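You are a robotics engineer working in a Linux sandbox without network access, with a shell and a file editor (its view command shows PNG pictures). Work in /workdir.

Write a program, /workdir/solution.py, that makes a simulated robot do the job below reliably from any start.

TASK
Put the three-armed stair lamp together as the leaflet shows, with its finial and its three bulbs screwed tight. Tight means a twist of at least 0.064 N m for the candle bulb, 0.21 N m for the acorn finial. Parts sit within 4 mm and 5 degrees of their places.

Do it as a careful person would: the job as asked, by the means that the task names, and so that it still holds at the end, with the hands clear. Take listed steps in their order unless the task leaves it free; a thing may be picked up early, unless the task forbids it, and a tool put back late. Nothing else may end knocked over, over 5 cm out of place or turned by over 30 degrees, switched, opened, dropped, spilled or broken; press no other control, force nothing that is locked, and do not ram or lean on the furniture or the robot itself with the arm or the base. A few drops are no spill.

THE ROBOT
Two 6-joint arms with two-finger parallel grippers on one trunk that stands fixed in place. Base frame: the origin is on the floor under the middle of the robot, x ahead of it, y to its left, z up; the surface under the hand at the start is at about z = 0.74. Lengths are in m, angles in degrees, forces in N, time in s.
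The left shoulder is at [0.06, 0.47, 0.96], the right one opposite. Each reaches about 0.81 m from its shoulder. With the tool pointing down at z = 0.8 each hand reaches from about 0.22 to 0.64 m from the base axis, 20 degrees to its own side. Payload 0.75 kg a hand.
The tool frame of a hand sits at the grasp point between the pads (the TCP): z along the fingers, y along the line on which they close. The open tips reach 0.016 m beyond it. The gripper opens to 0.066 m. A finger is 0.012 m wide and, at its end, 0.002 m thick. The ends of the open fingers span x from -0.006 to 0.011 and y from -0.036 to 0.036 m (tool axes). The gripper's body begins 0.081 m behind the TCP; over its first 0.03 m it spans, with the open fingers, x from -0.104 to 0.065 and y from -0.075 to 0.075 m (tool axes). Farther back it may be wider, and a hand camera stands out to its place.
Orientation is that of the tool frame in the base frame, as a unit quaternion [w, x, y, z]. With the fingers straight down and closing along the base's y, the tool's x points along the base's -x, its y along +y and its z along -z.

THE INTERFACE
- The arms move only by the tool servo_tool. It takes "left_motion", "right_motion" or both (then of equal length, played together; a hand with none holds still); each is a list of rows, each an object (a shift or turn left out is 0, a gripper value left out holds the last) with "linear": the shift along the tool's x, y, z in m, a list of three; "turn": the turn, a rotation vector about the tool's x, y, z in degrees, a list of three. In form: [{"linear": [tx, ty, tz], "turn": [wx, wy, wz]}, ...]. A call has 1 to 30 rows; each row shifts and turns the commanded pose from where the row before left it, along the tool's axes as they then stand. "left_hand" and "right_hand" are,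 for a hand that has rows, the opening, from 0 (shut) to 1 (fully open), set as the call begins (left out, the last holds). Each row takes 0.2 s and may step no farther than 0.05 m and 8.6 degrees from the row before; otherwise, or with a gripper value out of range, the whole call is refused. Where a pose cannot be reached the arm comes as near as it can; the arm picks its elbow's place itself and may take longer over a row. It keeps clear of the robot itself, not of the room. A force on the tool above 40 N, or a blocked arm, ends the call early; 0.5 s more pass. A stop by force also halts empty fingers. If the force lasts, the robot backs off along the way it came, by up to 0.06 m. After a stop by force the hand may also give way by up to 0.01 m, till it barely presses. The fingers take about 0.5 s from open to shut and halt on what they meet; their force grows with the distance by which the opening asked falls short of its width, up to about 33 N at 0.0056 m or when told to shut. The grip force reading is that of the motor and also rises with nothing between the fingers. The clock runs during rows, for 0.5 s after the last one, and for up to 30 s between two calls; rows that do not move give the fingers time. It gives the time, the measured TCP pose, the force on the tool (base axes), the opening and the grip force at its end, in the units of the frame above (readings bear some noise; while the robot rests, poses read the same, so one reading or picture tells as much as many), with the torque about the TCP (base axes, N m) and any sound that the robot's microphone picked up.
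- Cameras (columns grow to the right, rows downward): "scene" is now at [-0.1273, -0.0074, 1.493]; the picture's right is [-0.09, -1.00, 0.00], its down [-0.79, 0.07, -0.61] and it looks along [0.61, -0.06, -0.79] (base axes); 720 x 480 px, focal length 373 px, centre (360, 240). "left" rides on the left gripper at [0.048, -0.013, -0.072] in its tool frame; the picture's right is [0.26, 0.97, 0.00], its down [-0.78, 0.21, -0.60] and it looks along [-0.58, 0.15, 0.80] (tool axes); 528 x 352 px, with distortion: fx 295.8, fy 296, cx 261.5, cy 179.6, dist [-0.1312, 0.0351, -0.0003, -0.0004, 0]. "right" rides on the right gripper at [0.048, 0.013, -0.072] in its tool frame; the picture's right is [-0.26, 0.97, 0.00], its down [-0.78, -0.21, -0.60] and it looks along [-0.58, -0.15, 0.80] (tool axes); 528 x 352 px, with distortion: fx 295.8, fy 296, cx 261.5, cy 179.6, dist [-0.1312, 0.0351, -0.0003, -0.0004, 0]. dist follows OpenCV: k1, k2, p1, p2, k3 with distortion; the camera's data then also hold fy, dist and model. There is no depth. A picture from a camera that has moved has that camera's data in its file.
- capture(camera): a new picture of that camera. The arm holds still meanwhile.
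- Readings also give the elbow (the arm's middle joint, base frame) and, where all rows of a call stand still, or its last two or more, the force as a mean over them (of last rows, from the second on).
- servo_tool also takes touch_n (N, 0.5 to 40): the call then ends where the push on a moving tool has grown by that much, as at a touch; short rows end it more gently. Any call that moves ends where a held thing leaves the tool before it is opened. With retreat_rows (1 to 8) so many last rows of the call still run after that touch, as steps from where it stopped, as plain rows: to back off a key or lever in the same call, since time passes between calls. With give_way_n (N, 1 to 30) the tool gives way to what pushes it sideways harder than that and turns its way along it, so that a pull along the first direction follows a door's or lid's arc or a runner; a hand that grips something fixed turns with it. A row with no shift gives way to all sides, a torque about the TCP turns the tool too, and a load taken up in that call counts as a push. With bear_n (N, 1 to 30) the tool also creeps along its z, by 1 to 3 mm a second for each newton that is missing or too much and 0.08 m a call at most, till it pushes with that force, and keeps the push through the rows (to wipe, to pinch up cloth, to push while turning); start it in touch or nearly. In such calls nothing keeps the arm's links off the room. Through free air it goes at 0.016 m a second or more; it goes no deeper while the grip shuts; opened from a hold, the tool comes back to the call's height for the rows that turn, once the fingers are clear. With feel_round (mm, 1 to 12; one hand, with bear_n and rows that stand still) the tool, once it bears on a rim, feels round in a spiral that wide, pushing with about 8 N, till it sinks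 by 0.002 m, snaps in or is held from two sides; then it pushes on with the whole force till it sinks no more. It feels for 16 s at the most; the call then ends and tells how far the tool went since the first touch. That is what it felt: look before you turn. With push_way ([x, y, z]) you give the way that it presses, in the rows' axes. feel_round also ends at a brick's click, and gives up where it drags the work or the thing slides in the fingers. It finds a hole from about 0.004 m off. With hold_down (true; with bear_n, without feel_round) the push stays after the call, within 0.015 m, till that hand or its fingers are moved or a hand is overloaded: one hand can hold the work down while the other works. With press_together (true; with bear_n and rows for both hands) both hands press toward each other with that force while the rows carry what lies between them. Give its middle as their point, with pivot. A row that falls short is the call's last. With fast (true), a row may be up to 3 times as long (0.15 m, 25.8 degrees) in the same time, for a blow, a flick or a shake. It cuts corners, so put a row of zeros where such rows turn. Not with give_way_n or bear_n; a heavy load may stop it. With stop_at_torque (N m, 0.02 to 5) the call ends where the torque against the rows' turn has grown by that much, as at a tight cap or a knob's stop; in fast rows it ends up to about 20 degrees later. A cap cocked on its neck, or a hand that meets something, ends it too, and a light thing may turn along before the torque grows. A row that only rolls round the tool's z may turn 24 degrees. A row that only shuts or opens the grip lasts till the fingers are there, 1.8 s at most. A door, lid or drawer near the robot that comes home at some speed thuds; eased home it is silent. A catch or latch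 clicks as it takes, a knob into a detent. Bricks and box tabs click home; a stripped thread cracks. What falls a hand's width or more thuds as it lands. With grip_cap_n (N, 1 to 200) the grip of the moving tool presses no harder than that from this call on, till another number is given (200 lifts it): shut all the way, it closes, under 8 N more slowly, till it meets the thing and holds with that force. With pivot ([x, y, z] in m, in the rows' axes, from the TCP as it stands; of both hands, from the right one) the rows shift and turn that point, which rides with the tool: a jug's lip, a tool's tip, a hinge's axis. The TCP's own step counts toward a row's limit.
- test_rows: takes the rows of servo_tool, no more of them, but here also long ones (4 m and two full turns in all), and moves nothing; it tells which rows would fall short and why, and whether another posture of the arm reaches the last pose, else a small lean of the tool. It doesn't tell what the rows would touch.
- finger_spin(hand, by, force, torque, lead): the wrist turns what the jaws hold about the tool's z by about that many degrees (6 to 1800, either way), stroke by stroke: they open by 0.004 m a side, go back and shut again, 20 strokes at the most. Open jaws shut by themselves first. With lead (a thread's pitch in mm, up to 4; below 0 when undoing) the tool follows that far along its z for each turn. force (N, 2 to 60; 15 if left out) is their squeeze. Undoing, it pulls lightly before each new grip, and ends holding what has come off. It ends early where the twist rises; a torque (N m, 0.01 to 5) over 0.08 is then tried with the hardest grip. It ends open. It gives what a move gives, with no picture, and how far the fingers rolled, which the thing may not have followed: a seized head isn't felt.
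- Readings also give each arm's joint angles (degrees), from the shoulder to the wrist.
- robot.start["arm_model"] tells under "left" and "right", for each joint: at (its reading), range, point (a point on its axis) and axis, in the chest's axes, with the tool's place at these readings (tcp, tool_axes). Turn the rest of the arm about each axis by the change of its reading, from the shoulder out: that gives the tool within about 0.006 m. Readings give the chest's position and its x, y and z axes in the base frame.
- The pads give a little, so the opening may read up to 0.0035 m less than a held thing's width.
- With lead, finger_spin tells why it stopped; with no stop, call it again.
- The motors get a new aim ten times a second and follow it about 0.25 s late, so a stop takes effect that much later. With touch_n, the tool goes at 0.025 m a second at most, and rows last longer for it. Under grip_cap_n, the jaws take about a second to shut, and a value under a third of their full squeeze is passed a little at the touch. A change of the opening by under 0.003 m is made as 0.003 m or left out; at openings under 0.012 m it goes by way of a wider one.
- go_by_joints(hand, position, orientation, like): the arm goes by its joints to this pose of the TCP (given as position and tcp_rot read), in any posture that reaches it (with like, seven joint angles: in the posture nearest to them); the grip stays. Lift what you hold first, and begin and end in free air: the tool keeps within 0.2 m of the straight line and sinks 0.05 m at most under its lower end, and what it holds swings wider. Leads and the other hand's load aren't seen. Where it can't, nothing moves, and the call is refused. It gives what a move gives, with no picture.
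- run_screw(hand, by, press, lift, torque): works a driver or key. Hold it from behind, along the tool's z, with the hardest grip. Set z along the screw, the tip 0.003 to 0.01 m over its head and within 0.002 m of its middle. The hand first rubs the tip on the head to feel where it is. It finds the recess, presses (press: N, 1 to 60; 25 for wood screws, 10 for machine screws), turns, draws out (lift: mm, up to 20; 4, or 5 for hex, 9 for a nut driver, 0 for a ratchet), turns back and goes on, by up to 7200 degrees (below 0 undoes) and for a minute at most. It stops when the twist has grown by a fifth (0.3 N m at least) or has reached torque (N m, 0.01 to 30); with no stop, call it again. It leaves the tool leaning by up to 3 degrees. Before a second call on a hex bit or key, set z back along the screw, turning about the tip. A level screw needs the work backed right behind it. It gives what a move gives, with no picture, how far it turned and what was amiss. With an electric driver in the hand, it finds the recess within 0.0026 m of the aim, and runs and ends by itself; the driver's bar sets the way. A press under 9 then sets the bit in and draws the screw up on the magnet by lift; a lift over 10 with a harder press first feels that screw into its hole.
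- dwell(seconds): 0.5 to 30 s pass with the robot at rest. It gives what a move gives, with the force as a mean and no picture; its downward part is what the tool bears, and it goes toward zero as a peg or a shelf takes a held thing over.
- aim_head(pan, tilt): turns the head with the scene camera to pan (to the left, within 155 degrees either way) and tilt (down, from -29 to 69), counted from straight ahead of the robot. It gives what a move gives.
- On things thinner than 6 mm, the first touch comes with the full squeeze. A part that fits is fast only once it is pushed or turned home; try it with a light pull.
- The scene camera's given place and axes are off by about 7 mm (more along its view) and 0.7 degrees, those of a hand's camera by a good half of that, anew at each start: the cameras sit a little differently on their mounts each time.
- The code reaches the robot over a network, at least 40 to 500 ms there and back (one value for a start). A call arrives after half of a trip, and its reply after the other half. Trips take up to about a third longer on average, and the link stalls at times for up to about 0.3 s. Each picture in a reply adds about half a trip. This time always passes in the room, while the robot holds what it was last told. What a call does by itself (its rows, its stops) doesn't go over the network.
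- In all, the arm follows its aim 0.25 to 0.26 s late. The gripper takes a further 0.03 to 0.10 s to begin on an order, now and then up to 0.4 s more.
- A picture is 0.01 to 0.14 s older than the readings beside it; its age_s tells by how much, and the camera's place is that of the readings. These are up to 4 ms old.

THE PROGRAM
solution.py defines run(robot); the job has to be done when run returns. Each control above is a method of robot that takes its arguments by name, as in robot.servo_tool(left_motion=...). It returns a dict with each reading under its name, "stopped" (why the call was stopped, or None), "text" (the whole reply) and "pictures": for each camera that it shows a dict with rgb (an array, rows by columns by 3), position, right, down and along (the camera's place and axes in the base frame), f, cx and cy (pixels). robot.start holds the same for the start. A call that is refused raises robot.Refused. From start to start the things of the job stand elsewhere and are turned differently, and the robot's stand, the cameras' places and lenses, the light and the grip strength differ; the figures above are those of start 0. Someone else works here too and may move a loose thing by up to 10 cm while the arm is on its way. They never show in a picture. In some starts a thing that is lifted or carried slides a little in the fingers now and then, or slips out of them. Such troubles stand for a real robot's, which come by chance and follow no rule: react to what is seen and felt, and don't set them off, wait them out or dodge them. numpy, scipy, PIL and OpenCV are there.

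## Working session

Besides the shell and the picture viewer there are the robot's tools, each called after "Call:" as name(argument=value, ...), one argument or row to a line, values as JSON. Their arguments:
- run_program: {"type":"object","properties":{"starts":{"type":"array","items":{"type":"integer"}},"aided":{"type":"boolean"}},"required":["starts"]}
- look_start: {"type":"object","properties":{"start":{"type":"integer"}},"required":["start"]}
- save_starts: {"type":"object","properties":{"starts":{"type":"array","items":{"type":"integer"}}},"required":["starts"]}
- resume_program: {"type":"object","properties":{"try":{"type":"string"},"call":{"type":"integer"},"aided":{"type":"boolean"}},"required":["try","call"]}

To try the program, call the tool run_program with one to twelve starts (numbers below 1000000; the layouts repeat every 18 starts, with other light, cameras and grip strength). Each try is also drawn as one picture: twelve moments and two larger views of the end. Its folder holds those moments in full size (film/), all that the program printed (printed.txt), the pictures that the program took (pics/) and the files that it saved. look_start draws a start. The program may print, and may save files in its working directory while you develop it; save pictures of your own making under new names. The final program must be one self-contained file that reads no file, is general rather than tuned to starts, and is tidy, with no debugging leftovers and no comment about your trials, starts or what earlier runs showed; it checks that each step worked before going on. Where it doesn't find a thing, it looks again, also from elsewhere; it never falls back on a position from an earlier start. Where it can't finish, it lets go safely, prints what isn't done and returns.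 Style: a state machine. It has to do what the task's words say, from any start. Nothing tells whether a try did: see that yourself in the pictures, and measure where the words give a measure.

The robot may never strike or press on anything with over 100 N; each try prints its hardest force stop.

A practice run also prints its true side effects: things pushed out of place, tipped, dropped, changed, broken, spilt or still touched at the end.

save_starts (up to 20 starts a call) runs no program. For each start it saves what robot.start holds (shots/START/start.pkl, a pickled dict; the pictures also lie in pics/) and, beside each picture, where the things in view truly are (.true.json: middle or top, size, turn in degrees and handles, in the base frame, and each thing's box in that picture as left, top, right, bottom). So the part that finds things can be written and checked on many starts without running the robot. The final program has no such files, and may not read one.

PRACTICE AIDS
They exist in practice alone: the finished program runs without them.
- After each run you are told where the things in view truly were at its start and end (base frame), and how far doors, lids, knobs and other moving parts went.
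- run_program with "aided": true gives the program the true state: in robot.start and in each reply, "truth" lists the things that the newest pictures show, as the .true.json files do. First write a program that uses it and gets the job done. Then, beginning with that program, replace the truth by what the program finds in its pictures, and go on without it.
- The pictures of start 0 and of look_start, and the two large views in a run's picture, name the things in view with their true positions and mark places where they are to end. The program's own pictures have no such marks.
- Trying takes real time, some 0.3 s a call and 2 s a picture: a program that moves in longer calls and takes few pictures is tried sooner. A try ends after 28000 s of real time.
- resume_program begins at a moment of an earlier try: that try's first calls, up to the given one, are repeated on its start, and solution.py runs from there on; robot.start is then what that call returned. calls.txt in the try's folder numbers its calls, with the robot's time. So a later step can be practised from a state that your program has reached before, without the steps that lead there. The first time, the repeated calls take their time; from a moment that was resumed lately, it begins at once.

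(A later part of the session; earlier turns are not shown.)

```bash
cd /workdir && cat src/g_hand.py src/h_world.py
```

```text
# ---------------------------------------------------------------- the hands

FRICTION = np.array([0.22, 0.47, 0.25, 0.12, 0.12, 0.18]) * DEG
SAG = np.array([0.0, 0.9, 0.5, 0.0, 0.1, 0.0]) * DEG
STILL = {'linear': [0.0, 0.0, 0.0]}


def finger_section(z):
    """The limits x0, x1, y0, y1 of the finger on the +y side at depth z, y counted from its pad (mm)."""
    return np.array([-1.7, 8.2, -0.26, 1.32]) + (16 - z) / 56 * np.array([-19.4, 11.6, 5.16, 23.28])


def finger_balls():
    balls = [(x, 16, z, 14) for x in (-10, 5, 20) for z in (-53, -69)]
    for z in (15.2, 12, 8, 3, -3, -10, -18, -27, -38):
        x0, x1, y0, y1 = finger_section(z)
        r = (y1 - y0) / 2
        balls += [(x, y0 + r, z, r) for x in np.linspace(x0 + 0.8 * r, x1 - 0.8 * r, 3)]
    return np.array(balls) * MM


FINGER_BALLS = finger_balls()
BODY_BALLS = MM * np.array([(x, y, -96, 17) for x in (-9, 9) for y in range(-63, 64, 21)]
                           + [(x, y, z, 19) for x in (-92, -68) for y in (-10, 10) for z in (-114, -138)]
                           + [(53, -13, -85, 19), (53, 13, -85, 19), (33, 0, -100, 20), (-40, 0, -125, 22),
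                              (0, 0, -130, 33), (0, 0, -165, 33), (0, 0, -200, 38)])


def gripper_balls(opening):
    """Balls (x, y, z, radius) that cover the gripper, in the tool frame."""
    finger = FINGER_BALLS + (0, opening / 2, 0, 0)
    return np.vstack([BODY_BALLS, finger, finger * (1, -1, 1, 1)])


def limb_balls(frames):
    """Centres of seven balls along the forearm, from the elbow on, and of five along the upper arm."""
    return np.concatenate([apply(frames[2], np.outer(np.linspace(0, 0.26, 7), UP)),
                           apply(frames[1], np.outer(np.linspace(0.05, 0.3, 5), UP))], -2)


LIMB_RADII = np.r_[[0.04] * 5, [0.032] * 2, [0.045] * 5]


class Hand:
    """One arm: its readings, the errors in them, and the aim that its motors hold."""

    def __init__(self, belief, call, start, name):
        self.name, self.call = name, call
        self.side = 1 if name == 'left' else -1
        self.base = Body(belief, np.eye(4))
        self.base.loosen(0.15, 2, shift(*shoulder(self.side)))
        self.offset = Angles(belief, (1.2, 1.5, 1.5, 3, 3, 3))
        self.play = Angles(belief, (0.08, 0.08, 0.1, 0.15, 0.15, 0.15))
        self.q = None
        self.read(start)
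        self.given_mount = inv(links(self.side, self.q)[-1]) @ from_picture(start['pictures'][name])
        self.camera = Body(belief, self.given_mount, self)
        self.camera.loosen(0.35, 3.5, self.camera.T)
        self.fingers = Body(belief, np.eye(4), self)
        self.sag, self.slack, self.aim = SAG, np.zeros(6), self.q - SAG
        self.load = None

    # -- where it is

    def read(self, reply):
        self.opening = reply[self.name + '_grip_width']
        self.take_reading(np.delete(reply[self.name + '_joint angles'], 2) * DEG, 0.03 * DEG,
                          from_reading(reply[self.name + '_position'], reply[self.name + '_tcp_rot']))

    def read_picture(self, picture):
        self.take_reading(self.q, 0.3 * DEG, from_picture(picture) @ inv(self.given_mount))

    def take_reading(self, q, roughly, T):
        """Joint angles that agree best with the rounded angles q and the tool pose T."""
        F = links(self.side, q)[-1]
        scale = np.r_[[0.03 * DEG] * 3, [0.05 * MM] * 3]
        rows = np.vstack([adjoint(inv(F)) @ joint_twists(self.side, q) / scale[:, None], np.eye(6) / roughly])
        q = q + np.linalg.lstsq(rows, np.r_[untwist(inv(F) @ T) / scale, np.zeros(6)], rcond=None)[0]
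        if self.q is not None:
            self.play.fade(np.exp(-norm((q - self.q) * (1, 1, 1, 0.5, 0.5, 0.3)) / (30 * DEG)))
        self.q = q

    def frames(self, q):
        return [self.base.T @ f for f in links(self.side, q + self.offset.value + self.play.value)]

    @property
    def T(self):
        return self.frames(self.q)[-1]

    def jacobian(self):
        J = self.base.jacobian()
        joints = adjoint(self.base.T) @ joint_twists(self.side, self.q + self.offset.value + self.play.value)
        J[:, self.offset.slot] = J[:, self.play.slot] = joints
        return J

    def postures(self, T):
        """The joint readings at which the tool truly has these poses."""
        return postures(self.side, inv(self.base.T) @ T) - self.offset.value - self.play.value

    def posture_near(self, T, q):
        found = q + wrap(self.postures(T) - q)
        return found[np.argmin(np.nan_to_num(np.abs(found - q).sum(1), nan=99))]

    def balls(self):
        frames, gripper = self.frames(self.q), gripper_balls(self.opening)
        return np.vstack([apply(frames[-1], gripper[:, :3]), limb_balls(frames)]), np.r_[gripper[:, 3], LIMB_RADII]

    # -- moving

    def lead(self, q, before):
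        """The aim that takes the joints from one posture to the next against their sag and friction."""
        slack = np.clip(self.slack + 25 * (q - before), -FRICTION, FRICTION)
        return q - self.sag + slack

    def note_aim(self, aim):
        self.slack = np.clip(self.slack + aim - self.aim, -FRICTION, FRICTION)
        self.aim = aim

    def learn_sag(self):
        self.sag = np.clip(self.q + self.slack - self.aim, SAG - 3 * DEG, SAG + 3 * DEG)

    def jump(self, q):
        """Goes by the joints to a posture, through free air."""
        aim = self.lead(q, self.q)
        T = links(self.side, aim)[-1]
        reply = self.call('go_by_joints', hand=self.name, position=T[:3, 3].tolist(),
                          orientation=np.roll(Rotation.from_matrix(T[:3, :3]).as_quat(), 1).tolist(),
                          like=np.insert(aim / DEG, 2, 0).tolist())
        self.note_aim(aim)
        if reply['stopped'] or np.abs(self.q - q).max() > 6 * DEG:
            self.lose_aim()
            raise Trouble(f'the {self.name} arm did not get where it was sent: {reply["stopped"]}')
        self.learn_sag()

    def lose_aim(self):
        """After a stop the robot holds an aim of its own, near where it stands."""
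        self.slack, self.aim = np.zeros(6), self.q - self.sag

    def row_to(self, aim):
        step = inv(links(self.side, self.aim)[-1]) @ links(self.side, aim)[-1]
        self.note_aim(aim)
        turn = log(step[:3, :3]) / DEG
        return {'linear': step[:3, 3].tolist(), 'turn': (turn * (norm(turn) > 1e-4)).tolist()}

    def send(self, rows, **more):
        for first in range(0, len(rows), 30):
            reply = self.call('servo_tool', **{self.name + '_motion': rows[first:first + 30]}, **more)
            if reply['stopped']:
                self.lose_aim()
                raise Trouble(f'the {self.name} hand was stopped: {reply["stopped"]}')
        return reply

    def glide(self, goal, pace=20 * MM, free=True):
        """Moves the tool along a straight line to a pose, at most pace per row."""
        distance, angle = gap(self.T, goal)
        count = int(max(np.ceil(distance / pace), np.ceil(angle / (5 * DEG)), 1))
        path = [self.q]
        for k in range(count):
            path.append(self.posture_near(blend(self.T, goal, (k + 1) / count), path[-1]))
        if np.isnan(path).any() or np.abs(np.diff(path, axis=0)).max() > 25 * DEG:
            raise Trouble(f'the {self.name} arm cannot follow a straight line there')
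        rows = []
        for before, q in zip(path, path[1:]):
            aim = self.lead(q, before)
            parts = int(np.ceil(np.abs(aim - self.aim).max() / (30 * DEG) + 1e-9))
            rows += [self.row_to(self.aim + (aim - self.aim) / (parts - k)) for k in range(parts)]
        self.send(rows + [STILL])
        if free:
            self.learn_sag()

    def slide(self, point, by, pace=5 * MM, free=True):
        """Shifts a point of the tool frame by a short way without turning the aim, which would unsettle the wrist."""
        count = int(max(np.ceil(norm(by) / pace), 1))
        goal, q, rows = apply(self.T, point), self.q, []
        for _ in range(count):
            goal = goal + by / count
            aimed, here = links(self.side, self.aim)[-1], apply(self.frames(q)[-1], point)
            per_shift = np.linalg.solve(joint_twists(self.side, self.aim), np.eye(6)[:, 3:])
            moves = (adjoint(shift(*-here)) @ joint_twists(self.side, q + self.offset.value))[3:]
            d = np.zeros(3)
            for _ in range(150):
                wanted = self.slack + per_shift @ d
                turn = wanted - np.clip(wanted, -FRICTION, FRICTION)
                d = np.clip(d + 0.4 * (goal - here - moves @ turn), -18 * MM, 18 * MM)
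            aim = postures(self.side, moved(aimed, d))
            aim = self.aim + wrap(aim - self.aim)[int(self.aim[4] < 0)]
            if np.isnan(aim).any():
                raise Trouble(f'the {self.name} arm is at the end of its reach')
            q = q + turn
            rows.append(self.row_to(aim))
        self.send(rows + [STILL, STILL])
        if free:
            self.learn_sag()

    def settle(self, goal, point=(0, 0, 0), within=0.6 * MM, tries=6):
        """Brings the tool to a pose, judged at a point of it; tells how far off that point is."""
        for attempt in range(tries + 1):
            off = apply(goal, point) - apply(self.T, point)
            askew = gap(self.T, goal)[1] > 1.0 * DEG * (1 + attempt / 4)
            if attempt == tries or (not askew and norm(off * (1, 1, 0.6)) < within):
                return norm(off[:2])
            if askew or norm(off) > 6 * MM:
                self.glide(goal)
            else:
                self.slide(point, off)

    def set_opening(self, opening, squeeze=200):
        self.send([STILL] * 3, **{self.name + '_hand': float(np.clip(opening / FULL_OPENING, 0, 1))},
                  grip_cap_n=squeeze)


# ---------------------------------------------------------------- the robot among the things

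class Head:
    """The scene camera's pose as the robot gives it."""

    def __init__(self, picture):
        self.T = from_picture(picture)

    @staticmethod
    def jacobian():
        return np.zeros((6, Belief.SIZE))


class World:
    """All that is known about the robot and the table, kept up to date from pictures."""

    SEEN = 0.5

    def __init__(self, robot):
        self.robot, self.belief, self.rng = robot, Belief(), np.random.default_rng(0)
        self.kinds, self.open_fingers = catalogue(), Shape(finger_solids())
        self.hands = [Hand(self.belief, self.call, robot.start, name) for name in ('left', 'right')]
        self.head = Head(robot.start['pictures']['scene'])
        self.eye = Body(self.belief, np.eye(4), self.head)
        self.eye.loosen(0.6, (5, 5, 9), self.eye.T)
        self.things = [Thing(self.belief, kind) for kind in self.kinds.values() for _ in range(kind.count)]
        self.table_colours = {}

    def call(self, tool, **arguments):
        try:
            reply = getattr(self.robot, tool)(**arguments)
        except self.robot.Refused as refusal:
            for hand in self.hands:
                hand.lose_aim()
            raise Trouble(f'{tool} was refused: {refusal}') from None
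        if 'left_position' in reply:
            for hand in self.hands:
                hand.read(reply)
        return reply

    def all(self, name):
        return [thing for thing in self.things if thing.kind.name == name]

    def known(self, but=()):
        return [thing for thing in self.things if thing.known and thing not in but]

    # -- looking

    def picture(self, hand=None):
        """A new view from a hand's camera, or from the head."""
        name, camera = (hand.name, hand.camera) if hand else ('scene', self.eye)
        picture = self.call('capture', camera=name)['pictures'][name]
        if hand:
            hand.read_picture(picture)
        else:
            self.head.T = from_picture(picture)
        colour = table_colour(picture['rgb'])
        if colour is not None or name not in self.table_colours:
            self.table_colours[name] = np.array([137.0, 150.0, 124.0]) if colour is None else colour
        view = View(picture, camera.T, self.table_colours[name])
        view.camera = camera
        return view

    def mask_robot(self, view):
        view.robot_depth[:] = 9
        corners = np.array([(x, y, z) for x in (-1, 1) for y in (-1, 1) for z in (-1, 1)])
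        for hand in self.hands:
            if view.camera is not hand.camera:
                for centre, radius in zip(*hand.balls()):
                    view.hide_behind(centre + corners * (0.85 * radius + 4 * MM), 1)
                continue
            depths = np.arange(16, -65, -4)
            sections = [[(x, y + hand.opening / MM / 2, z) for x in s[:2] for y in s[2:]]
                        for z, s in zip(depths, map(finger_section, depths))]
            for mirror in (1, -1):
                for piece in zip(sections, sections[1:]):
                    view.hide_behind(apply(hand.T, np.vstack(piece) * (MM, mirror * MM, MM)), 3)

    def find_fingers(self, hand, view):
        """Measures how the camera sits on the hand, from the open fingers in its picture."""
        relation = hand.fingers.against(hand.camera)
        spread = relation @ self.belief.P @ relation.T
        fit = best_fit(view, self.open_fingers, hand.T, spread, [], False, self.rng)
        if fit is None or fit.support < 0.4:
            return False
        self.belief.update(fit.rows @ relation, fit.values, fit.noise(0.05 * MM))
        view.T = hand.camera.T
        return True

    def in_front_of(self, view, thing, T):
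        """The known things that may hide parts of a thing at pose T."""
        eye, middle = view.T[:3, 3], apply(T, thing.shape.centre)
        way, found = unit(middle - eye), []
        for other in self.known(but=[thing]):
            to = other.middle - eye
            if norm(to - way * np.clip(to @ way, 0, norm(middle - eye))) < other.shape.radius + thing.shape.radius:
                found.append((other.shape, other.T))
        return found

    def measure(self, view, thing, play=(1.0, 1.0)):
        """Fits a thing where it is believed to be, give or take play (degrees, mm), and learns from that.

        Gives True if it is there, False if it is not, and None if this view cannot tell.
        """
        relation = thing.against(view.camera)
        spread = relation @ self.belief.P @ relation.T + thing.covariance(*play, thing.level_frame)
        fit = best_fit(view, thing.shape, thing.T, spread, self.in_front_of(view, thing, thing.T),
                       thing.kind.is_round, self.rng)
        self.note(view, thing, fit)
        if fit is None:
            return None
        if fit.support < self.SEEN or fit.edges < 20:
            return False if fit.support < 0.35 and fit.edges >= 30 else None
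        H, noise = fit.rows @ relation, fit.noise((5 if thing.kind.name == 'leaflet' else 0.15) * MM)
        if self.belief.surprise(H, fit.values, noise) > 30:
            if fit.support < 0.62:
                return None
            thing.loosen(*play, thing.level_frame)
        self.belief.update(H, fit.values, noise)
        view.T = view.camera.T
        return True

    def note(self, view, thing, fit):
        pass

    def look(self, hand=None, first=()):
        """Takes a picture and measures all that it shows; gives the view, with the outcome for each thing."""
        view = self.picture(hand)
        self.mask_robot(view)
        sizes = {}
        for thing in self.known():
            middle = apply(inv(view.T), thing.middle)
            size = view.focal[0] * thing.shape.radius / norm(middle)
            outside = np.abs(view.project(middle) - view.middle) - view.middle
            if middle[2] > 0 and outside.max() < size and (hand is None or norm(middle) < 0.45 or thing in first):
                sizes[thing] = size
        view.outcome = {}
        for thing in sorted(sizes, key=lambda t: (t.kind.name == 'leaflet', t in first, -sizes[t])):
            view.outcome[thing] = seen = self.measure(view, thing)
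            if seen is not None:
                thing.misses = 0 if seen else thing.misses + 1
        return view

    # -- keeping clear

    @staticmethod
    def gaps(centres, radii, obstacles, limit):
        """For each set of balls, its least distance from the obstacles (shape, pose), up to limit."""
        least = np.full(len(centres), limit)
        for shape, T in obstacles:
            offset = centres - apply(T, shape.centre)
            near = np.einsum('kni,kni->kn', offset, offset) < (shape.radius + radii + limit) ** 2
            sets, balls = np.nonzero(near)
            if len(sets):
                np.minimum.at(least, sets, shape.distance(apply(inv(T), centres[sets, balls])) - radii[balls])
        return least

    def obstacles(self, but=()):
        return [(thing.shape, thing.T) for thing in self.known(but)]

    def clearance(self, hand, q, opening, obstacles, limit=30 * MM, others=True):
        """For each posture, how far the hand and arm stay from the table, the obstacles and the rest of the robot."""
        frames, gripper = hand.frames(q), gripper_balls(opening)
        limb = limb_balls(frames)
        centres = np.concatenate([apply(frames[-1], gripper[:, :3]), limb], 1)
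        radii = np.r_[gripper[:, 3], LIMB_RADII]
        padded = radii + np.where(radii > 16 * MM, 4 * MM, 0)
        least = np.minimum(self.gaps(centres, padded, obstacles, limit), (centres[..., 2] - padded).min(1) - TABLE_Z)
        bench = np.maximum(centres[:, :len(gripper), 0] - 0.195, centres[:, :len(gripper), 2] - 0.84)
        least = np.minimum(least, (bench - padded[:len(gripper)]).min(1))
        body = centres[:, :len(BODY_BALLS) - 3, None]
        own = np.linalg.norm(body - limb[:, None], axis=3) - BODY_BALLS[:-3, 3, None] - (LIMB_RADII - 10 * MM)
        least = np.minimum(least, np.where(own.min((1, 2)) < 0, -1, 1))
        if others:
            there, sizes = self.other(hand).balls()
            big, large = radii > 10 * MM, sizes > 10 * MM
            apart = np.linalg.norm(centres[:, big, None] - there[large], axis=3) - radii[big, None] - sizes[large]
            least = np.minimum(least, apart.min((1, 2)) - 40 * MM)
        return least

    def load_clearance(self, thing, poses, obstacles, limit=30 * MM):
        points = apply(poses, thing.shape.skin[::1 + len(thing.shape.skin) // 250])
        least = self.gaps(points, np.zeros(points.shape[1]), obstacles, limit)
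        return np.minimum(least, points[..., 2].min(1) - TABLE_Z)

    def other(self, hand):
        return self.hands[1 - self.hands.index(hand)]

    # -- travelling

    def room_at(self, hand, q):
        obstacles = self.obstacles(but=[hand.load])
        room = self.clearance(hand, q, hand.opening, obstacles)
        if hand.load:
            room = np.minimum(room, self.load_clearance(hand.load, hand.frames(q)[-1] @ hand.load.local, obstacles))
        return room

    def route(self, hand, goal, margin):
        """Postures that lead to the goal by straight moves of the joints, clear of everything; None if none do."""
        start = hand.q
        ends = self.room_at(hand, np.array([start, goal]))
        tips = hand.frames(np.array([start, goal]))[-1][:, :3, 3]

        def free(a, b):
            count = 2 + int(np.abs((b - a) * (0.6, 0.6, 0.5, 0.25, 0.25, 0.12)).sum() / (12 * MM))
            q = np.linspace(a, b, count)
            away = np.linalg.norm(hand.frames(q)[-1][:, None, :3, 3] - tips, axis=2)
            need = np.minimum(margin, (np.minimum(ends, margin) - 3 * MM + 0.2 * away).min(1))
            return all((self.room_at(hand, q[k::3]) >= need[k::3]).all() for k in range(min(3, count)))

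        def raised(q, height):
            for inward in (0, 0.3, 0.7):
                T = hand.frames(q)[-1]
                back = unit((shoulder(hand.side) - T[:3, 3]) * (1, 1, 0))
                higher = hand.posture_near(moved(T, height * (UP + inward * back)), q)
                if within_limits(higher):
                    return higher
            return q

        if free(start, goal):
            return [goal]
        for height in (0.03, 0.06, 0.1, 0.15, 0.22):
            a, b, middle = raised(start, height), raised(goal, height), raised((start + goal) / 2, 1.5 * height)
            for vias in ([a], [b], [a, b], [a, middle, b]):
                stops = [start, *vias, goal]
                if all(free(p, q) for p, q in zip(stops, stops[1:])):
                    return stops[1:]
        trees = [[[start]], [[goal]]]
        for _ in range(150):
            base = raised(start + self.rng.uniform() * (goal - start), self.rng.uniform(0.02, 0.25))
            q = np.clip(base + self.rng.normal(0, (12, 12, 12, 20, 20, 30)) * DEG, JOINT_LOW, JOINT_HIGH)
            if self.room_at(hand, q[None])[0] < margin:
                continue
            joined = []
            for tree in trees:
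                nearest = sorted(tree, key=lambda branch: norm(branch[-1] - q))[:2]
                joined.append(next((branch + [q] for branch in nearest if free(branch[-1], q)), None))
                tree += [joined[-1]] if joined[-1] else []
            if all(joined):
                return joined[0][1:] + joined[1][-2::-1]
        return None

    def travel(self, hand, goal):
        """Takes a hand through free air to a posture."""
        stops = self.route(hand, goal, 22 * MM) or self.route(hand, goal, 10 * MM)
        if stops is None:
            raise Trouble(f'no free way for the {hand.name} hand')
        for before, stop in zip([hand.q] + stops, stops):
            legs = int(np.ceil(np.abs((stop - before) * (1, 1, 1, 0.5, 0.7, 0.3)).max() / (40 * DEG)))
            for leg in range(legs):
                hand.jump(before + (stop - before) * (leg + 1) / legs)

    def park(self, hand):
        """Takes a hand out of the other's way and out of the head's view."""
        q = np.array([5, -25, 115, 0, 80, 0]) * DEG
        if np.abs(hand.q - q).max() > 8 * DEG:
            self.travel(hand, q)
```

```bash
cd /workdir && cat src/j_plan.py exp/x2.py dev/aid.py dev/rec.py dev/mock.py dev/mont.py
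```

```text
# ---------------------------------------------------------------- choosing grasps

STANDOFF = 50 * MM


class Place:
    """Where a thing is, or is to be: a pose on a parent, which it enters from above by depth."""

    def __init__(self, local, parent=None, depth=0.0, peg=(0, 0, 0)):
        self.local, self.parent, self.depth, self.peg = local, parent, depth, np.array(peg, float)

    @property
    def T(self):
        return self.local if self.parent is None else self.parent.T @ self.local


def opening_for(width):
    return min(FULL_OPENING, width + 22 * MM)


def strain(q):
    """How awkward postures are for fine work: stretched out, with a straight wrist, or twisted."""
    stretched, straight = np.maximum(55 * DEG - q[..., 2], 0), np.maximum(28 * DEG - np.abs(q[..., 4]), 0)
    cost = (stretched / (14 * DEG)) ** 2 + (straight / (8 * DEG)) ** 2 + 2 * (q[..., 4] < 0)
    cost += (q[..., 3] / (90 * DEG)) ** 2 + 0.3 * (q[..., 5] / np.pi) ** 2
    return np.where(within_limits(q) & (np.abs(q[..., 4]) > 12 * DEG), cost, np.inf)


def upright_frame(thing, T):
    """The pose of a round thing spun so that its y axis is level; that of another thing as it is."""
    if not thing.kind.is_round or abs(T[2, 2]) > 0.9:
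        return T
    return T @ rz(np.arctan2(-T[2, 1], -T[2, 0]))


class Access:
    """The cost, for one hand, of each grasp of a thing at a place, with the posture that it takes."""

    def __init__(self, world, hand, thing, place, obstacles, allowed=None):
        kind = thing.kind
        self.hand, self.place, self.frame = hand, place, upright_frame(thing, place.T)
        at = self.frame @ kind.grasps
        poses = np.stack([at, shift(z=place.depth + 25 * MM) @ at, at @ shift(z=-STANDOFF)])
        q = hand.postures(poses)
        steady = np.abs(q - q[0]).max((0, 3)) < 45 * DEG
        cost = np.where(steady, strain(q).max(0), np.inf)
        branch, rows = np.argmin(cost, 1), np.arange(len(at))
        q, self.cost = q[:, rows, branch], cost[rows, branch]
        self.q = q[0]
        self.cost[at[:, 2, 2] > -0.15] = np.inf
        if allowed is not None:
            self.cost[~allowed] = np.inf
        for width in np.unique(kind.width):
            for stage in range(3):
                live = np.flatnonzero(np.isfinite(self.cost) & (kind.width == width))
                if not len(live):
                    break
                opening = width + 4 * MM if stage == 1 else opening_for(width)
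                room = world.clearance(hand, q[stage, live], opening, obstacles, 12 * MM, others=False)
                self.cost[live] += np.where(room > 1 * MM, ((12 * MM - room) / (8 * MM)) ** 2, np.inf)
                if stage == 0:
                    room = world.clearance(hand, q[0, live], opening, [(thing.shape, self.frame)], others=False)
                    self.cost[live[room < 1 * MM]] = np.inf

    def tool(self, kind, grasp):
        return self.frame @ kind.grasps[grasp]


class Move:
    """One hand's way to take a thing from one place to another."""

    def __init__(self, kind, source, target):
        self.hand, self.source, self.target = source.hand, source, target
        liking = (kind.pitch / (40 * DEG)) ** 2
        if kind.name == 'arm':
            liking += 3 * (1 + np.cos(kind.yaw))
        if kind.is_round:
            taking, putting = (source.cost + liking).reshape(-1, YAWS), target.cost.reshape(-1, YAWS)
            row = np.argmin(taking.min(1) + putting.min(1))
            self.take, self.put = row * YAWS + np.argmin(taking[row]), row * YAWS + np.argmin(putting[row])
        else:
            self.take = self.put = np.argmin(source.cost + target.cost + liking)
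        self.cost = source.cost[self.take] + target.cost[self.put] + liking[self.take]


def glance(w, hand, first):
    v = w.look(hand, first)
    return v


def take(w, thing, move):
    hand, kind, k = move.hand, thing.kind, move.take
    grasp = inv(thing.T) @ move.source.tool(kind, k)
    say('take', kind.name, hand.name, 'pitch', kind.pitch[k] / DEG, 'yaw', kind.yaw[k] / DEG, 'cost', move.cost, move.source.q[k] / DEG)
    w.park(w.other(hand))
    hand.set_opening(opening_for(kind.width[k]))
    w.travel(hand, hand.posture_near(thing.T @ grasp @ shift(z=-STANDOFF), move.source.q[k]))
    glance(w, hand, [thing])
    hand.glide(thing.T @ grasp @ shift(z=-28 * MM))
    glance(w, hand, [thing])
    say('settle', hand.settle(thing.T @ grasp @ shift(z=-24 * MM), within=1.2 * MM) / MM)
    hand.glide(thing.T @ grasp, 6 * MM)
    glance(w, hand, [thing])
    say('settle', hand.settle(thing.T @ grasp, within=0.9 * MM) / MM, untwist(inv(thing.T @ grasp) @ hand.T) / ([DEG] * 3 + [MM] * 3))
    thing.pass_to(hand)
    hand.load = thing
    hand.set_opening(0, kind.squeeze)
    hand.send([STILL] * 3)
    say('grip', hand.opening / MM, REC.calls[-1][2][hand.name + '_finger_force'])
    point = apply(thing.T, kind.height[k] * UP)
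    frame = pose(hand.T[:3, :3], point)
    thing.loosen((2, 0.7, 2), (0.3, 2, 0.3), frame)
    off = apply(inv(hand.T), point)[1]
    thing.pull(moved(thing.T, -off * hand.T[:3, 1]), 1e3, (1e3, 0.2, 1e3), frame, hand)
    glance(w, hand, [thing])
    hand.glide(moved(hand.T, (move.source.place.depth + 25 * MM) * UP), 8 * MM)
    glance(w, hand, [thing])
    say('in hand', untwist(grasp @ thing.local) / ([DEG] * 3 + [MM] * 3), 'sag', hand.sag / DEG, REC.calls[-1][2].get('truth') and '')
    return grasp


def put(w, thing, move):
    hand, kind, k, place = move.hand, thing.kind, move.put, move.target.place
    spin = np.eye(4)
    if kind.is_round:
        spin = rz(heading((inv(place.T) @ move.target.tool(kind, k) @ thing.local)[:3, 0]))
    goal = lambda h: moved(place.T @ spin @ inv(thing.local), h * UP)
    height = lambda: (apply(thing.T, place.peg) - apply(place.T, place.peg))[2]
    off = lambda: (apply(inv(place.T) @ thing.T, place.peg) - place.peg) / MM
    first = [t for t in (place.parent, thing) if t]
    say('put', kind.name, 'yaw', kind.yaw[k] / DEG, move.target.q[k] / DEG)
    w.travel(hand, hand.posture_near(goal(place.depth + 28 * MM), move.target.q[k]))
    glance(w, hand, first)
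    hand.glide(goal(place.depth + 14 * MM))
    glance(w, hand, first)
    peg = lambda: apply(thing.local, place.peg)
    ok = place.depth == 0
    for attempt in range(0 if ok else 6):
        hand.glide(goal(place.depth + 5 * MM), 5 * MM)
        n = len(REC.calls)
        hand.settle(goal(place.depth + 3 * MM), peg())
        glance(w, hand, first)
        hand.settle(goal(place.depth + 3 * MM), peg(), 0.5 * MM)
        say('aligned', off(), gap(goal(0), hand.T)[1] / DEG, 'calls', len(REC.calls) - n)
        hand.slide(peg(), apply(goal(place.depth - 5 * MM), peg()) - apply(hand.T, peg()), 2 * MM, False)
        say('probed', off(), 'depth', place.depth / MM, REC.calls[-1][2][hand.name + '_contact_force'])
        glance(w, hand, first)
        say('seen', off())
        if height() < place.depth - 2.5 * MM:
            ok = True
            break
        hand.glide(goal(place.depth + 12 * MM), 5 * MM)
        glance(w, hand, first)
    if ok:
        while height() > 14 * MM:
            before = height()
            hand.slide(peg(), apply(goal(max(before - 20 * MM, 8 * MM)), peg()) - apply(hand.T, peg()), 4 * MM, False)
            say('down', off(), REC.calls[-1][2][hand.name + '_contact_force'])
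            if height() > before - 2 * MM:
                break
        for extra in (2, 5):
            hand.slide(peg(), apply(goal(-extra * MM), peg()) - apply(hand.T, peg()), 2.5 * MM, False)
            say('seat', off(), REC.calls[-1][2][hand.name + '_contact_force'])
        glance(w, hand, first)
        say('seen', off())
    return ok


def release(w, thing, move):
    hand, kind, place = move.hand, thing.kind, move.target.place
    hand.glide(hand.T, free=False)
    thing.pass_to(place.parent)
    hand.load = None
    hand.set_opening(opening_for(kind.width[move.put]))
    thing.loosen(1.5, 1.5, thing.level_frame)
    glance(w, hand, [thing])
    hand.glide(hand.T @ shift(z=-STANDOFF), 10 * MM)
    glance(w, hand, [thing])
    d = inv(place.T) @ thing.T
    say('released', d[:3, 3] / MM, log(d[:3, :3]) / DEG, [(t['name'], t['centre'], t['yaw'], t['tilt']) for t in REC.calls[-1][2]['truth'] if norm(t['centre'] - thing.middle) < .02])


def best_move(w, thing, places, source_depth=0.0, allowed=None):
    obstacles = w.obstacles(but=[thing])
    moves = []
    for hand in w.hands:
        source = Access(w, hand, thing, Place(thing.T, depth=source_depth), obstacles, allowed)
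        moves += [Move(thing.kind, source, Access(w, hand, thing, p, obstacles, allowed)) for p in places]
    return min(moves, key=lambda m: m.cost)


def begin(robot):
    w = World(robot)
    for hand in w.hands:
        hand.jump(np.array([5, -25, 115, 0, 80, 0]) * DEG)
    w.call('aim_head', pan=0, tilt=50)
    from_truth(w)
    w.look()
    for hand in w.hands:
        for T in (shift(.3, .3 * hand.side, 1.0) @ tool_facing(-hand.side * .5), shift(.36, .16 * hand.side, 1.0) @ tool_facing(-hand.side * .9, .2)):
            w.travel(hand, hand.postures(T)[0])
            v = w.picture(hand)
            say('fingers', w.find_fingers(hand, v), untwist(inv(hand.given_mount) @ hand.camera.local) / ([DEG] * 3 + [MM] * 3))
            w.look(hand)
            say('offset', hand.offset.value / DEG)
        w.park(hand)
    return w


def main(robot):
    w = begin(robot)
    foot = w.all('foot')[0]
    yaw = heading(foot.T[:3, 0])
    move = best_move(w, foot, [Place(shift(.36, .09, TABLE_Z) @ rz((60 + 120 * k) * DEG)) for k in range(3)])
    take(w, foot, move)
    put(w, foot, move)
    release(w, foot, move)
    foot.pull(shift(*foot.T[:2, 3], TABLE_Z) @ rz(heading(foot.T[:3, 0])), (.1, .1, 1e3), (1e3, 1e3, .1), shift(*foot.T[:3, 3]))
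    slots = [Place(T @ shift(ARM_SPAN * MM, 0, SOCKET_TOP * MM), foot, 20.8 * MM, np.array([-88.15, 0, -50.7]) * MM) for T in SLOTS]
    for arm in w.all('arm'):
        move = best_move(w, arm, slots, 22 * MM)
        if not np.isfinite(move.cost):
            say('no move'); continue
        take(w, arm, move)
        if not put(w, arm, move):
            return
        release(w, arm, move)
        slots.remove(move.target.place)
    for name, z in (('cover', HUB_TOP), ('column', HUB_TOP + 28)):
        thing = w.all(name)[0]
        move = best_move(w, thing, [Place(shift(z=z * MM), foot, (ROD_TOP - z) * MM)])
        take(w, thing, move)
        if not put(w, thing, move):
            return
        release(w, thing, move)
    w.park(move.hand)


def run(robot):
    dev_run(robot, main)


# ---- development aids
NAMES = {'lamp foot': 'foot', 'lamp arm': 'arm', 'fluted shade': 'shade', 'hub cover': 'cover', 'turned column': 'column',
         'candle bulb': 'bulb', 'acorn finial': 'finial', 'bulb holder': 'bulb holder', 'arm holder': 'arm holder',
         'leaflet': 'leaflet'}
NOTES = []


def say(*words):
    NOTES.append(('say', len(REC.calls), ' '.join(str(np.round(w, 2)) if isinstance(w, (float, np.ndarray)) else str(w) for w in words)))


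def _note(self, view, thing, fit):
    if fit is not None:
        J = thing.against(view.camera)
        c = adjoint(inv(thing.level_frame) @ thing.T)
        NOTES.append(('fit', len(REC.calls), self.things.index(thing), thing.kind.name, fit.support, fit.edges, c @ fit.step,
                      np.sqrt(np.diag(c @ J @ self.belief.P @ J.T @ c.T)), inv(view.T) @ fit.T))


_look = World.look


def _look_noted(self, hand=None, first=()):
    view = _look(self, hand, first)
    NOTES.append(('look', len(REC.calls), hand.name if hand else 'scene', view.T.copy(),
                  [(i, t.kind.name, t.T.copy(), view.outcome.get(t, '-')) for i, t in enumerate(self.things) if t.known],
                  [(h.T.copy(), h.opening, h.offset.value.copy()) for h in self.hands]))
    return view


World.note, World.look = _note, _look_noted


def from_truth(world):
    view = world.picture()
    world.mask_robot(view)
    for t in REC.calls[-1][2]['truth']:
        name = NAMES.get(t['name'])
        thing = next((x for x in world.all(name) if not x.known), None)
        if thing is None:
            continue
        c, yaw, kind = np.array(t['centre']), t['yaw'] * DEG, thing.kind
        if name == 'leaflet':
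            options = [shift(c[0], c[1], TABLE_Z) @ rz(yaw + np.pi / 2) @ kind.rests[0]]
        elif name == 'foot':
            options = [shift(c[0], c[1], TABLE_Z) @ rz(yaw + np.pi / 2) @ kind.rests[0]]
        elif name == 'arm':
            options = [shift(*c) @ rz(yaw) @ pose(r[:3, :3]) @ shift(*-kind.shape.centre) for r in kind.rests
                       if abs(lean(r) / DEG - t['tilt']) < 20]
        elif name in ('bulb', 'finial'):
            options = [shift(c[0], c[1], TABLE_Z) @ rz(yaw + k * np.pi / 12) @ kind.rests[0] for k in range(24)]
        else:
            options = [shift(c[0], c[1], TABLE_Z) @ rz(yaw) @ kind.rests[0]]
        scores = []
        for T in options:
            thing.put(T)
            fit = best_fit(view, kind.shape, T, thing.covariance((.1, .1, 3), (5, 5, 1), thing.level_frame), [], kind.is_round, world.rng) if len(options) > 1 else None
            scores.append(fit.support if fit else 0)
        thing.put(options[np.argmax(scores)])
        thing.loosen((4, 4, 5) if name == 'arm' else (0.1, 0.1, 15 if name in ('bulb', 'finial') else 1), (3, 3, 1.5 if name == 'arm' else .1), thing.level_frame)
        thing.known = True


def dev_run(robot, main):
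    global REC
    import traceback
    np.set_printoptions(precision=2, suppress=True, linewidth=200)
    REC = Recorder(robot)
    try:
        main(REC)
    except Exception:
        say(traceback.format_exc())
        print(traceback.format_exc()[-700:])
    finally:
        REC.save(notes=NOTES)


# ---- development recorder
import pickle as _pickle


class Recorder:
    def __init__(self, robot):
        self._robot, self.start, self.Refused, self.calls = robot, robot.start, robot.Refused, []

    def __getattr__(self, name):
        def call(**kw):
            try:
                reply = getattr(self._robot, name)(**kw)
            except self.Refused as error:
                self.calls.append((name, kw, str(error)))
                raise
            kept = dict(reply)
            if kept.get('pictures'):
                kept['pictures'] = {c: {**p, 'rgb': None} for c, p in kept['pictures'].items()}
            self.calls.append((name, kw, kept))
            return reply
        return call

    def save(self, **more):
        _pickle.dump(dict(start=self.start, calls=self.calls, **more), open('log.pkl', 'wb'))
# kinematic stand-in: replays no pictures, only checks that the code runs
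import pickle,sys,time,json
exec(open('/workdir/solution.py').read())
class Mock:
    class Refused(Exception): pass
    def __init__(s,n):
        s.start=pickle.load(open(f'/workdir/shots/{n}/start.pkl','rb')); s.last={k:v for k,v in s.start.items() if k!='pictures'}
        t=json.load(open(f'/workdir/shots/{n}/pics/000_scene.true.json')); s.truth=t['things'] if isinstance(t,dict) else t
        s.q={h:np.delete(s.start[h+'_joint angles'],2)*DEG for h in('left','right')}; s.side=dict(left=1,right=-1)
        s.aim={h:s.q[h]-SAG for h in s.q}; s.mount={h:inv(links(s.side[h],s.q[h])[-1])@from_picture(s.start['pictures'][h]) for h in s.q}
    def set(s,h,aim): s.aim[h]=aim; s.q[h]=np.clip(s.q[h],aim+SAG-FRICTION,aim+SAG+FRICTION)
    def reply(s):
        for h,q in s.q.items():
            T=links(s.side[h],q)[-1]; s.last.update({h+'_position':T[:3,3].round(4),h+'_tcp_rot':np.roll(Rotation.from_matrix(T[:3,:3]).as_quat(),1).round(3),h+'_joint angles':np.insert(q/DEG,2,0).round(1)})
        return dict(s.last)
    def go_by_joints(s,hand,position,orientation,like): s.set(hand,np.delete(like,2)*DEG); return s.reply()
    def aim_head(s,**k): return s.reply()
    def dwell(s,**k): return s.reply()
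    def servo_tool(s,**k):
        for h in s.q:
            if h+'_hand' in k: s.last[h+'_grip_width']=k[h+'_hand']*.066 or s.width
            for r in k.get(h+'_motion',[]):
                if norm(r['linear'])>.05 or norm(r.get('turn',0))>8.6: raise s.Refused('row too long')
                T=links(s.side[h],s.aim[h])[-1]@pose(exp(np.array(r.get('turn',[0,0,0]))*DEG),r['linear']); Q=postures(s.side[h],T); s.set(h,Q[np.argmin(np.abs(Q-s.aim[h]).sum(1))])
        return s.reply()
    width=.025
    def capture(s,camera):
        p=dict(s.start['pictures'][camera])
        if camera!='scene':
            T=links(s.side[camera],s.q[camera])[-1]@s.mount[camera]; p.update(position=T[:3,3],right=T[:3,0],down=T[:3,1],along=T[:3,2],rgb=np.zeros_like(p['rgb'])+np.uint8([137,150,124]))
        return dict(pictures={camera:p},truth=s.truth)
if __name__=='__main__':
    import os; os.chdir('/workdir/tmp'); t=time.time()
    if len(sys.argv)>2: import cProfile,pstats; cProfile.run('run(Mock(int(sys.argv[1])))','p.prof'); pstats.Stats('p.prof').sort_stats('cumtime').print_stats(25)
    else: run(Mock(int(sys.argv[1])))
    for n in NOTES:
        if n[0]=='say': print(n[1],n[2])
    print(time.time()-t)
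import sys,pickle,cv2,numpy as np
def mont(ims,cols,path,scale=1,labels=None):
    ims=[i.copy() for i in ims]
    if scale!=1: ims=[cv2.resize(i,None,fx=scale,fy=scale,interpolation=cv2.INTER_CUBIC if scale>1 else cv2.INTER_AREA) for i in ims]
    H=max(i.shape[0] for i in ims); W=max(i.shape[1] for i in ims)
    rows=(len(ims)+cols-1)//cols
    out=np.zeros((rows*H,cols*W,3),np.uint8)
    for k,i in enumerate(ims):
        if i.ndim==2: i=np.dstack([i]*3)
        if labels is not None: i=np.ascontiguousarray(i); cv2.putText(i,str(labels[k]),(3,14),0,0.5,(255,255,0),1)
        out[k//cols*H:k//cols*H+i.shape[0],k%cols*W:k%cols*W+i.shape[1]]=i
    cv2.imwrite(path,out[:,:,::-1])
if __name__=='__main__':
    L=pickle.load(open(sys.argv[1],'rb')); idx=eval(sys.argv[2]); cols=int(sys.argv[3]); sc=float(sys.argv[4]) if len(sys.argv)>4 else 1
    mont([L[i]['pic']['rgb'] if L[i]['cam']=='scene' else L[i]['pic']['rgb'][::-1,::-1] for i in idx],cols,'tmp/a.png',sc,[f"{i} {L[i]['tag']}" for i in idx])
```

View /workdir/shots/1/pics/000_scene.png

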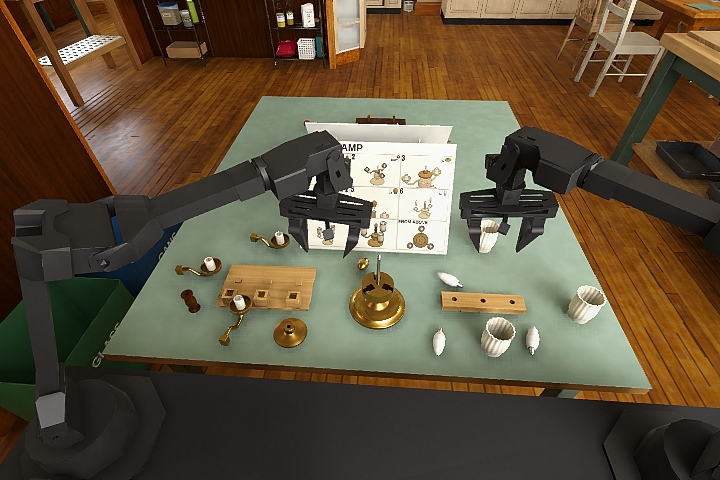

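```bash
cd /workdir && cat > tmp/lay.py <<'E'
import json,sys
for n in map(int,sys.argv[1:]):
    t=json.load(open(f'shots/{n}/pics/000_scene.true.json')); t=t['things'] if isinstance(t,dict) else t
    print(n,'; '.join(f"{x['name'].split()[-1] if 'holder' not in x['name'] else x['name']}({x['centre'][0]*100:.0f},{x['centre'][1]*100:.0f}{'' if x['tilt']<10 else ',t%d'%x['tilt']})" for x in t))
E
python3 tmp/lay.py $(seq 0 17)
```

```text
0 foot(49,5); arm(45,46); shade(61,-27); arm(49,29); shade(71,-38); arm(61,32); shade(45,-44); cover(33,24); column(29,38); bulb(35,3,t86); bulb(33,-12,t86); bulb(33,-27,t86); finial(32,-21,t90); bulb holder(44,-25); arm holder(49,29); leaflet(70,3)
1 foot(42,1); arm(49,49); shade(32,-25); arm(61,32); shade(42,-48); arm(34,34); shade(65,-29); cover(33,21); column(38,46); bulb(34,-35,t86); bulb(51,-18,t86); bulb(32,-13,t86); finial(54,5,t90); bulb holder(44,-25); arm holder(46,30); leaflet(70,3)
2 foot(50,7); arm(50,44); shade(32,-11); arm(51,30); shade(52,-21); arm(32,21); shade(58,-11); cover(34,41); column(36,51); bulb(36,-3,t86); bulb(30,-24,t86); bulb(30,8,t86); finial(58,-31,t90); bulb holder(44,-15); arm holder(49,28); leaflet(69,16)
3 foot(48,-6); arm(53,47); shade(59,-44); arm(50,31); shade(32,-21); arm(50,23); shade(47,-44); cover(39,11); column(36,35); bulb(33,-8,t86); bulb(61,-32,t86); bulb(33,-36,t86); finial(62,-24,t90); bulb holder(44,-25); arm holder(49,31)
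4 foot(50,12); arm(53,59); shade(53,-3); arm(52,43); shade(33,-23); arm(39,54); shade(60,-13); cover(33,31); column(43,26); bulb(37,-1,t86); bulb(36,-10,t86); bulb(46,-32,t86); finial(53,-17,t90); bulb holder(44,-15); arm holder(47,42)
5 foot(51,11); arm(34,50); shade(55,-23); arm(49,50); shade(34,-34); arm(36,28); shade(66,-25); cover(32,15); column(39,37); bulb(35,-24,t86); bulb(41,-2,t86); bulb(55,-36,t86); finial(32,-10,t90); bulb holder(44,-20); arm holder(49,35); leaflet(70,11)
6 foot(49,-0); arm(42,46,t57); shade(58,-20); arm(58,42); shade(34,-21); arm(51,22); shade(48,-45); cover(36,25); column(31,39); bulb(32,-36,t86); bulb(53,-32,t86); bulb(33,-4,t86); finial(33,10,t90); arm holder(51,30); bulb holder(44,-25); leaflet(69,13)
7 foot(52,15); arm(63,54); shade(57,-5); arm(41,30); shade(56,-31); arm(47,57); shade(40,-15); cover(38,15); column(40,42); bulb(41,-7,t86); bulb(43,2,t86); bulb(36,2,t86); finial(49,2,t90); bulb holder(49,-15); arm holder(54,40)
8 foot(44,14); arm(54,52,t67); shade(30,-30); arm(46,43); shade(43,-36); arm(45,35); shade(58,-21); cover(29,31); column(31,50); bulb(48,-21,t86); bulb(41,-28,t86); bulb(27,5,t86); finial(31,-17,t90); bulb holder(39,-15); leaflet(65,13); arm holder(45,43)
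9 foot(50,7); arm(44,50); shade(53,-13); arm(47,34); shade(42,-42); arm(45,26); shade(69,-34); cover(33,2); column(61,38); bulb(63,-23,t86); bulb(38,-9,t86); bulb(52,-33,t86); finial(31,-21,t90); bulb holder(44,-25); arm holder(46,34)
10 foot(51,0); arm(61,45); shade(64,-41); arm(55,28); shade(60,-16); arm(38,46); shade(72,-27); cover(40,16); column(59,14); bulb(48,-38,t86); bulb(60,-32,t86); bulb(41,-25,t86); finial(39,3,t90); bulb holder(49,-25); arm holder(51,34)
11 foot(41,9); arm(50,47,t47); shade(36,-8); arm(51,32); shade(55,-22); arm(50,24); shade(35,-42); cover(35,27); column(29,9); bulb(48,-2,t86); bulb(46,-7,t86); bulb(74,-26,t86); finial(36,-20,t90); bulb holder(44,-25); arm holder(50,32)
12 foot(41,8); arm(43,54); shade(26,-12); arm(44,37); shade(58,-22); arm(54,48); shade(29,-27); cover(29,35); column(28,25); bulb(51,-36,t86); bulb(26,-0,t86); bulb(49,-23,t86); finial(35,-36,t90); bulb holder(39,-20); leaflet(64,8); arm holder(43,37)
13 foot(49,11); arm(56,50); shade(34,3); arm(35,28); shade(33,-26); arm(52,28); shade(56,-6); cover(31,14); column(35,42); bulb(46,-4,t86); bulb(34,-7,t86); bulb(34,-16,t86); finial(46,-39,t90); bulb holder(44,-20); arm holder(50,39); leaflet(70,8)
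14 foot(48,-0); arm(52,42); shade(52,-15); arm(51,29); shade(52,-31); arm(52,20,t64); shade(35,-18); cover(35,25); column(33,43); bulb(72,-29,t86); bulb(32,6,t86); bulb(33,-33,t86); finial(58,-23,t90); arm holder(51,29); bulb holder(44,-25); leaflet(70,2)
15 foot(45,7); arm(32,45); shade(31,-9); arm(45,34); shade(27,-31); arm(45,17,t90); shade(62,-35); cover(27,20); column(46,57); bulb(45,-5,t86); bulb(58,-20,t86); bulb(41,-37,t86); finial(38,-5,t90); arm holder(44,34); leaflet(65,8); bulb holder(39,-20)
16 foot(47,2); arm(49,46); shade(35,-12); arm(53,26); shade(58,-27); arm(36,44); shade(38,-40); cover(34,26); column(30,10); bulb(65,-39,t86); bulb(55,-16,t86); bulb(31,-28,t86); finial(33,0,t90); bulb holder(44,-25); arm holder(49,30)
17 foot(38,-10); arm(49,42); shade(51,-13); arm(49,4); shade(71,-31); arm(48,19); shade(56,-33); cover(33,7); column(33,16); bulb(33,-30,t86); bulb(60,-43,t86); bulb(37,-41,t86); finial(32,-21,t90); bulb holder(44,-30); arm holder(48,27); leaflet(68,2)
```

Call:
run_program(
  starts=[1],
  aided=true,
)

```text
start 1: the program ran to its end; ended at 40 s after 37 calls; force stops 0; side effects: none; picture: runs/009_start1/film.png
truly, at the start (base frame, m): lamp foot middle [0.422, 0.01, 0.834], turned -83.0 degrees; lamp arm middle [0.49, 0.486, 0.771], turned -86.0 degrees; fluted shade middle [0.323, -0.254, 0.78], turned 109.0 degrees; lamp arm middle [0.608, 0.325, 0.771], turned -104.0 degrees; fluted shade middle [0.424, -0.478, 0.78], turned -167.0 degrees; lamp arm middle [0.342, 0.342, 0.771], turned -9.0 degrees; fluted shade middle [0.646, -0.287, 0.78], turned 163.0 degrees; hub cover middle [0.331, 0.211, 0.754], turned 173.0 degrees; turned column middle [0.385, 0.465, 0.77], turned 95.0 degrees; candle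 bulb middle [0.341, -0.346, 0.753], turned -113.0 degrees; candle bulb middle [0.506, -0.178, 0.753], turned -121.0 degrees; candle bulb middle [0.324, -0.134, 0.753], turned -10.0 degrees; acorn finial middle [0.544, 0.053, 0.754], turned 158.0 degrees; bulb holder middle [0.44, -0.25, 0.75], turned -90.0 degrees; arm holder middle [0.462, 0.297, 0.757], turned -89.0 degrees; leaflet middle [0.704, 0.03, 0.873], turned -90.0 degrees
truly, at the end (base frame, m): lamp foot middle [0.386, 0.041, 0.834], turned -112.0 degrees; lamp arm middle [0.49, 0.486, 0.771], turned -86.0 degrees; fluted shade middle [0.323, -0.254, 0.78], turned 109.0 degrees; lamp arm middle [0.608, 0.325, 0.771], turned -104.0 degrees; fluted shade middle [0.424, -0.478, 0.78], turned -167.0 degrees; lamp arm middle [0.342, 0.342, 0.771], turned -9.0 degrees; fluted shade middle [0.646, -0.287, 0.78], turned 163.0 degrees; hub cover middle [0.331, 0.211, 0.754], turned 173.0 degrees; turned column middle [0.385, 0.465, 0.77], turned 95.0 degrees; candle bulb middle [0.341, -0.346, 0.753], turned -113.0 degrees; candle bulb middle [0.506, -0.178, 0.753], turned -121.0 degrees; candle bulb middle [0.324, -0.134, 0.753], turned -10.0 degrees; acorn finial middle [0.544, 0.053, 0.754], turned 158.0 degrees; arm holder middle [0.462, 0.297, 0.757], turned -89.0 degrees; leaflet middle [0.704, 0.03, 0.873], turned -90.0 degrees; bulb holder middle [0.44, -0.25, 0.75], turned -90.0 degrees
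w, foot, move)
    ~~~^^^^^^^^^^^^^^^
  File "solution.py", line 1668, in put
    w.travel(hand, hand.posture_near(goal(place.depth + 28 * MM), move.target.q[k]))
    ~~~~~~~~^^^^^^^^^^^^^^^^^^^^^^^^^^^^^^^^^^^^^^^^^^^^^^^^^^^^^^^^^^^^^^^^^^^^^^^^
  File "solution.py", line 1425, in travel
    hand.jump(before + (stop - before) * (leg + 1) / legs)
    ~~~~~~~~~^^^^^^^^^^^^^^^^^^^^^^^^^^^^^^^^^^^^^^^^^^^^^
  File "solution.py", line 1095, in jump
    raise Trouble(f'the {self.name} arm did not get where it was sent: {reply["stopped"]}')
<run_path>.Trouble: the left arm did not get where it was sent: stopped (left hand): the held thing left the tool; the commanded pose is now the measured one
```

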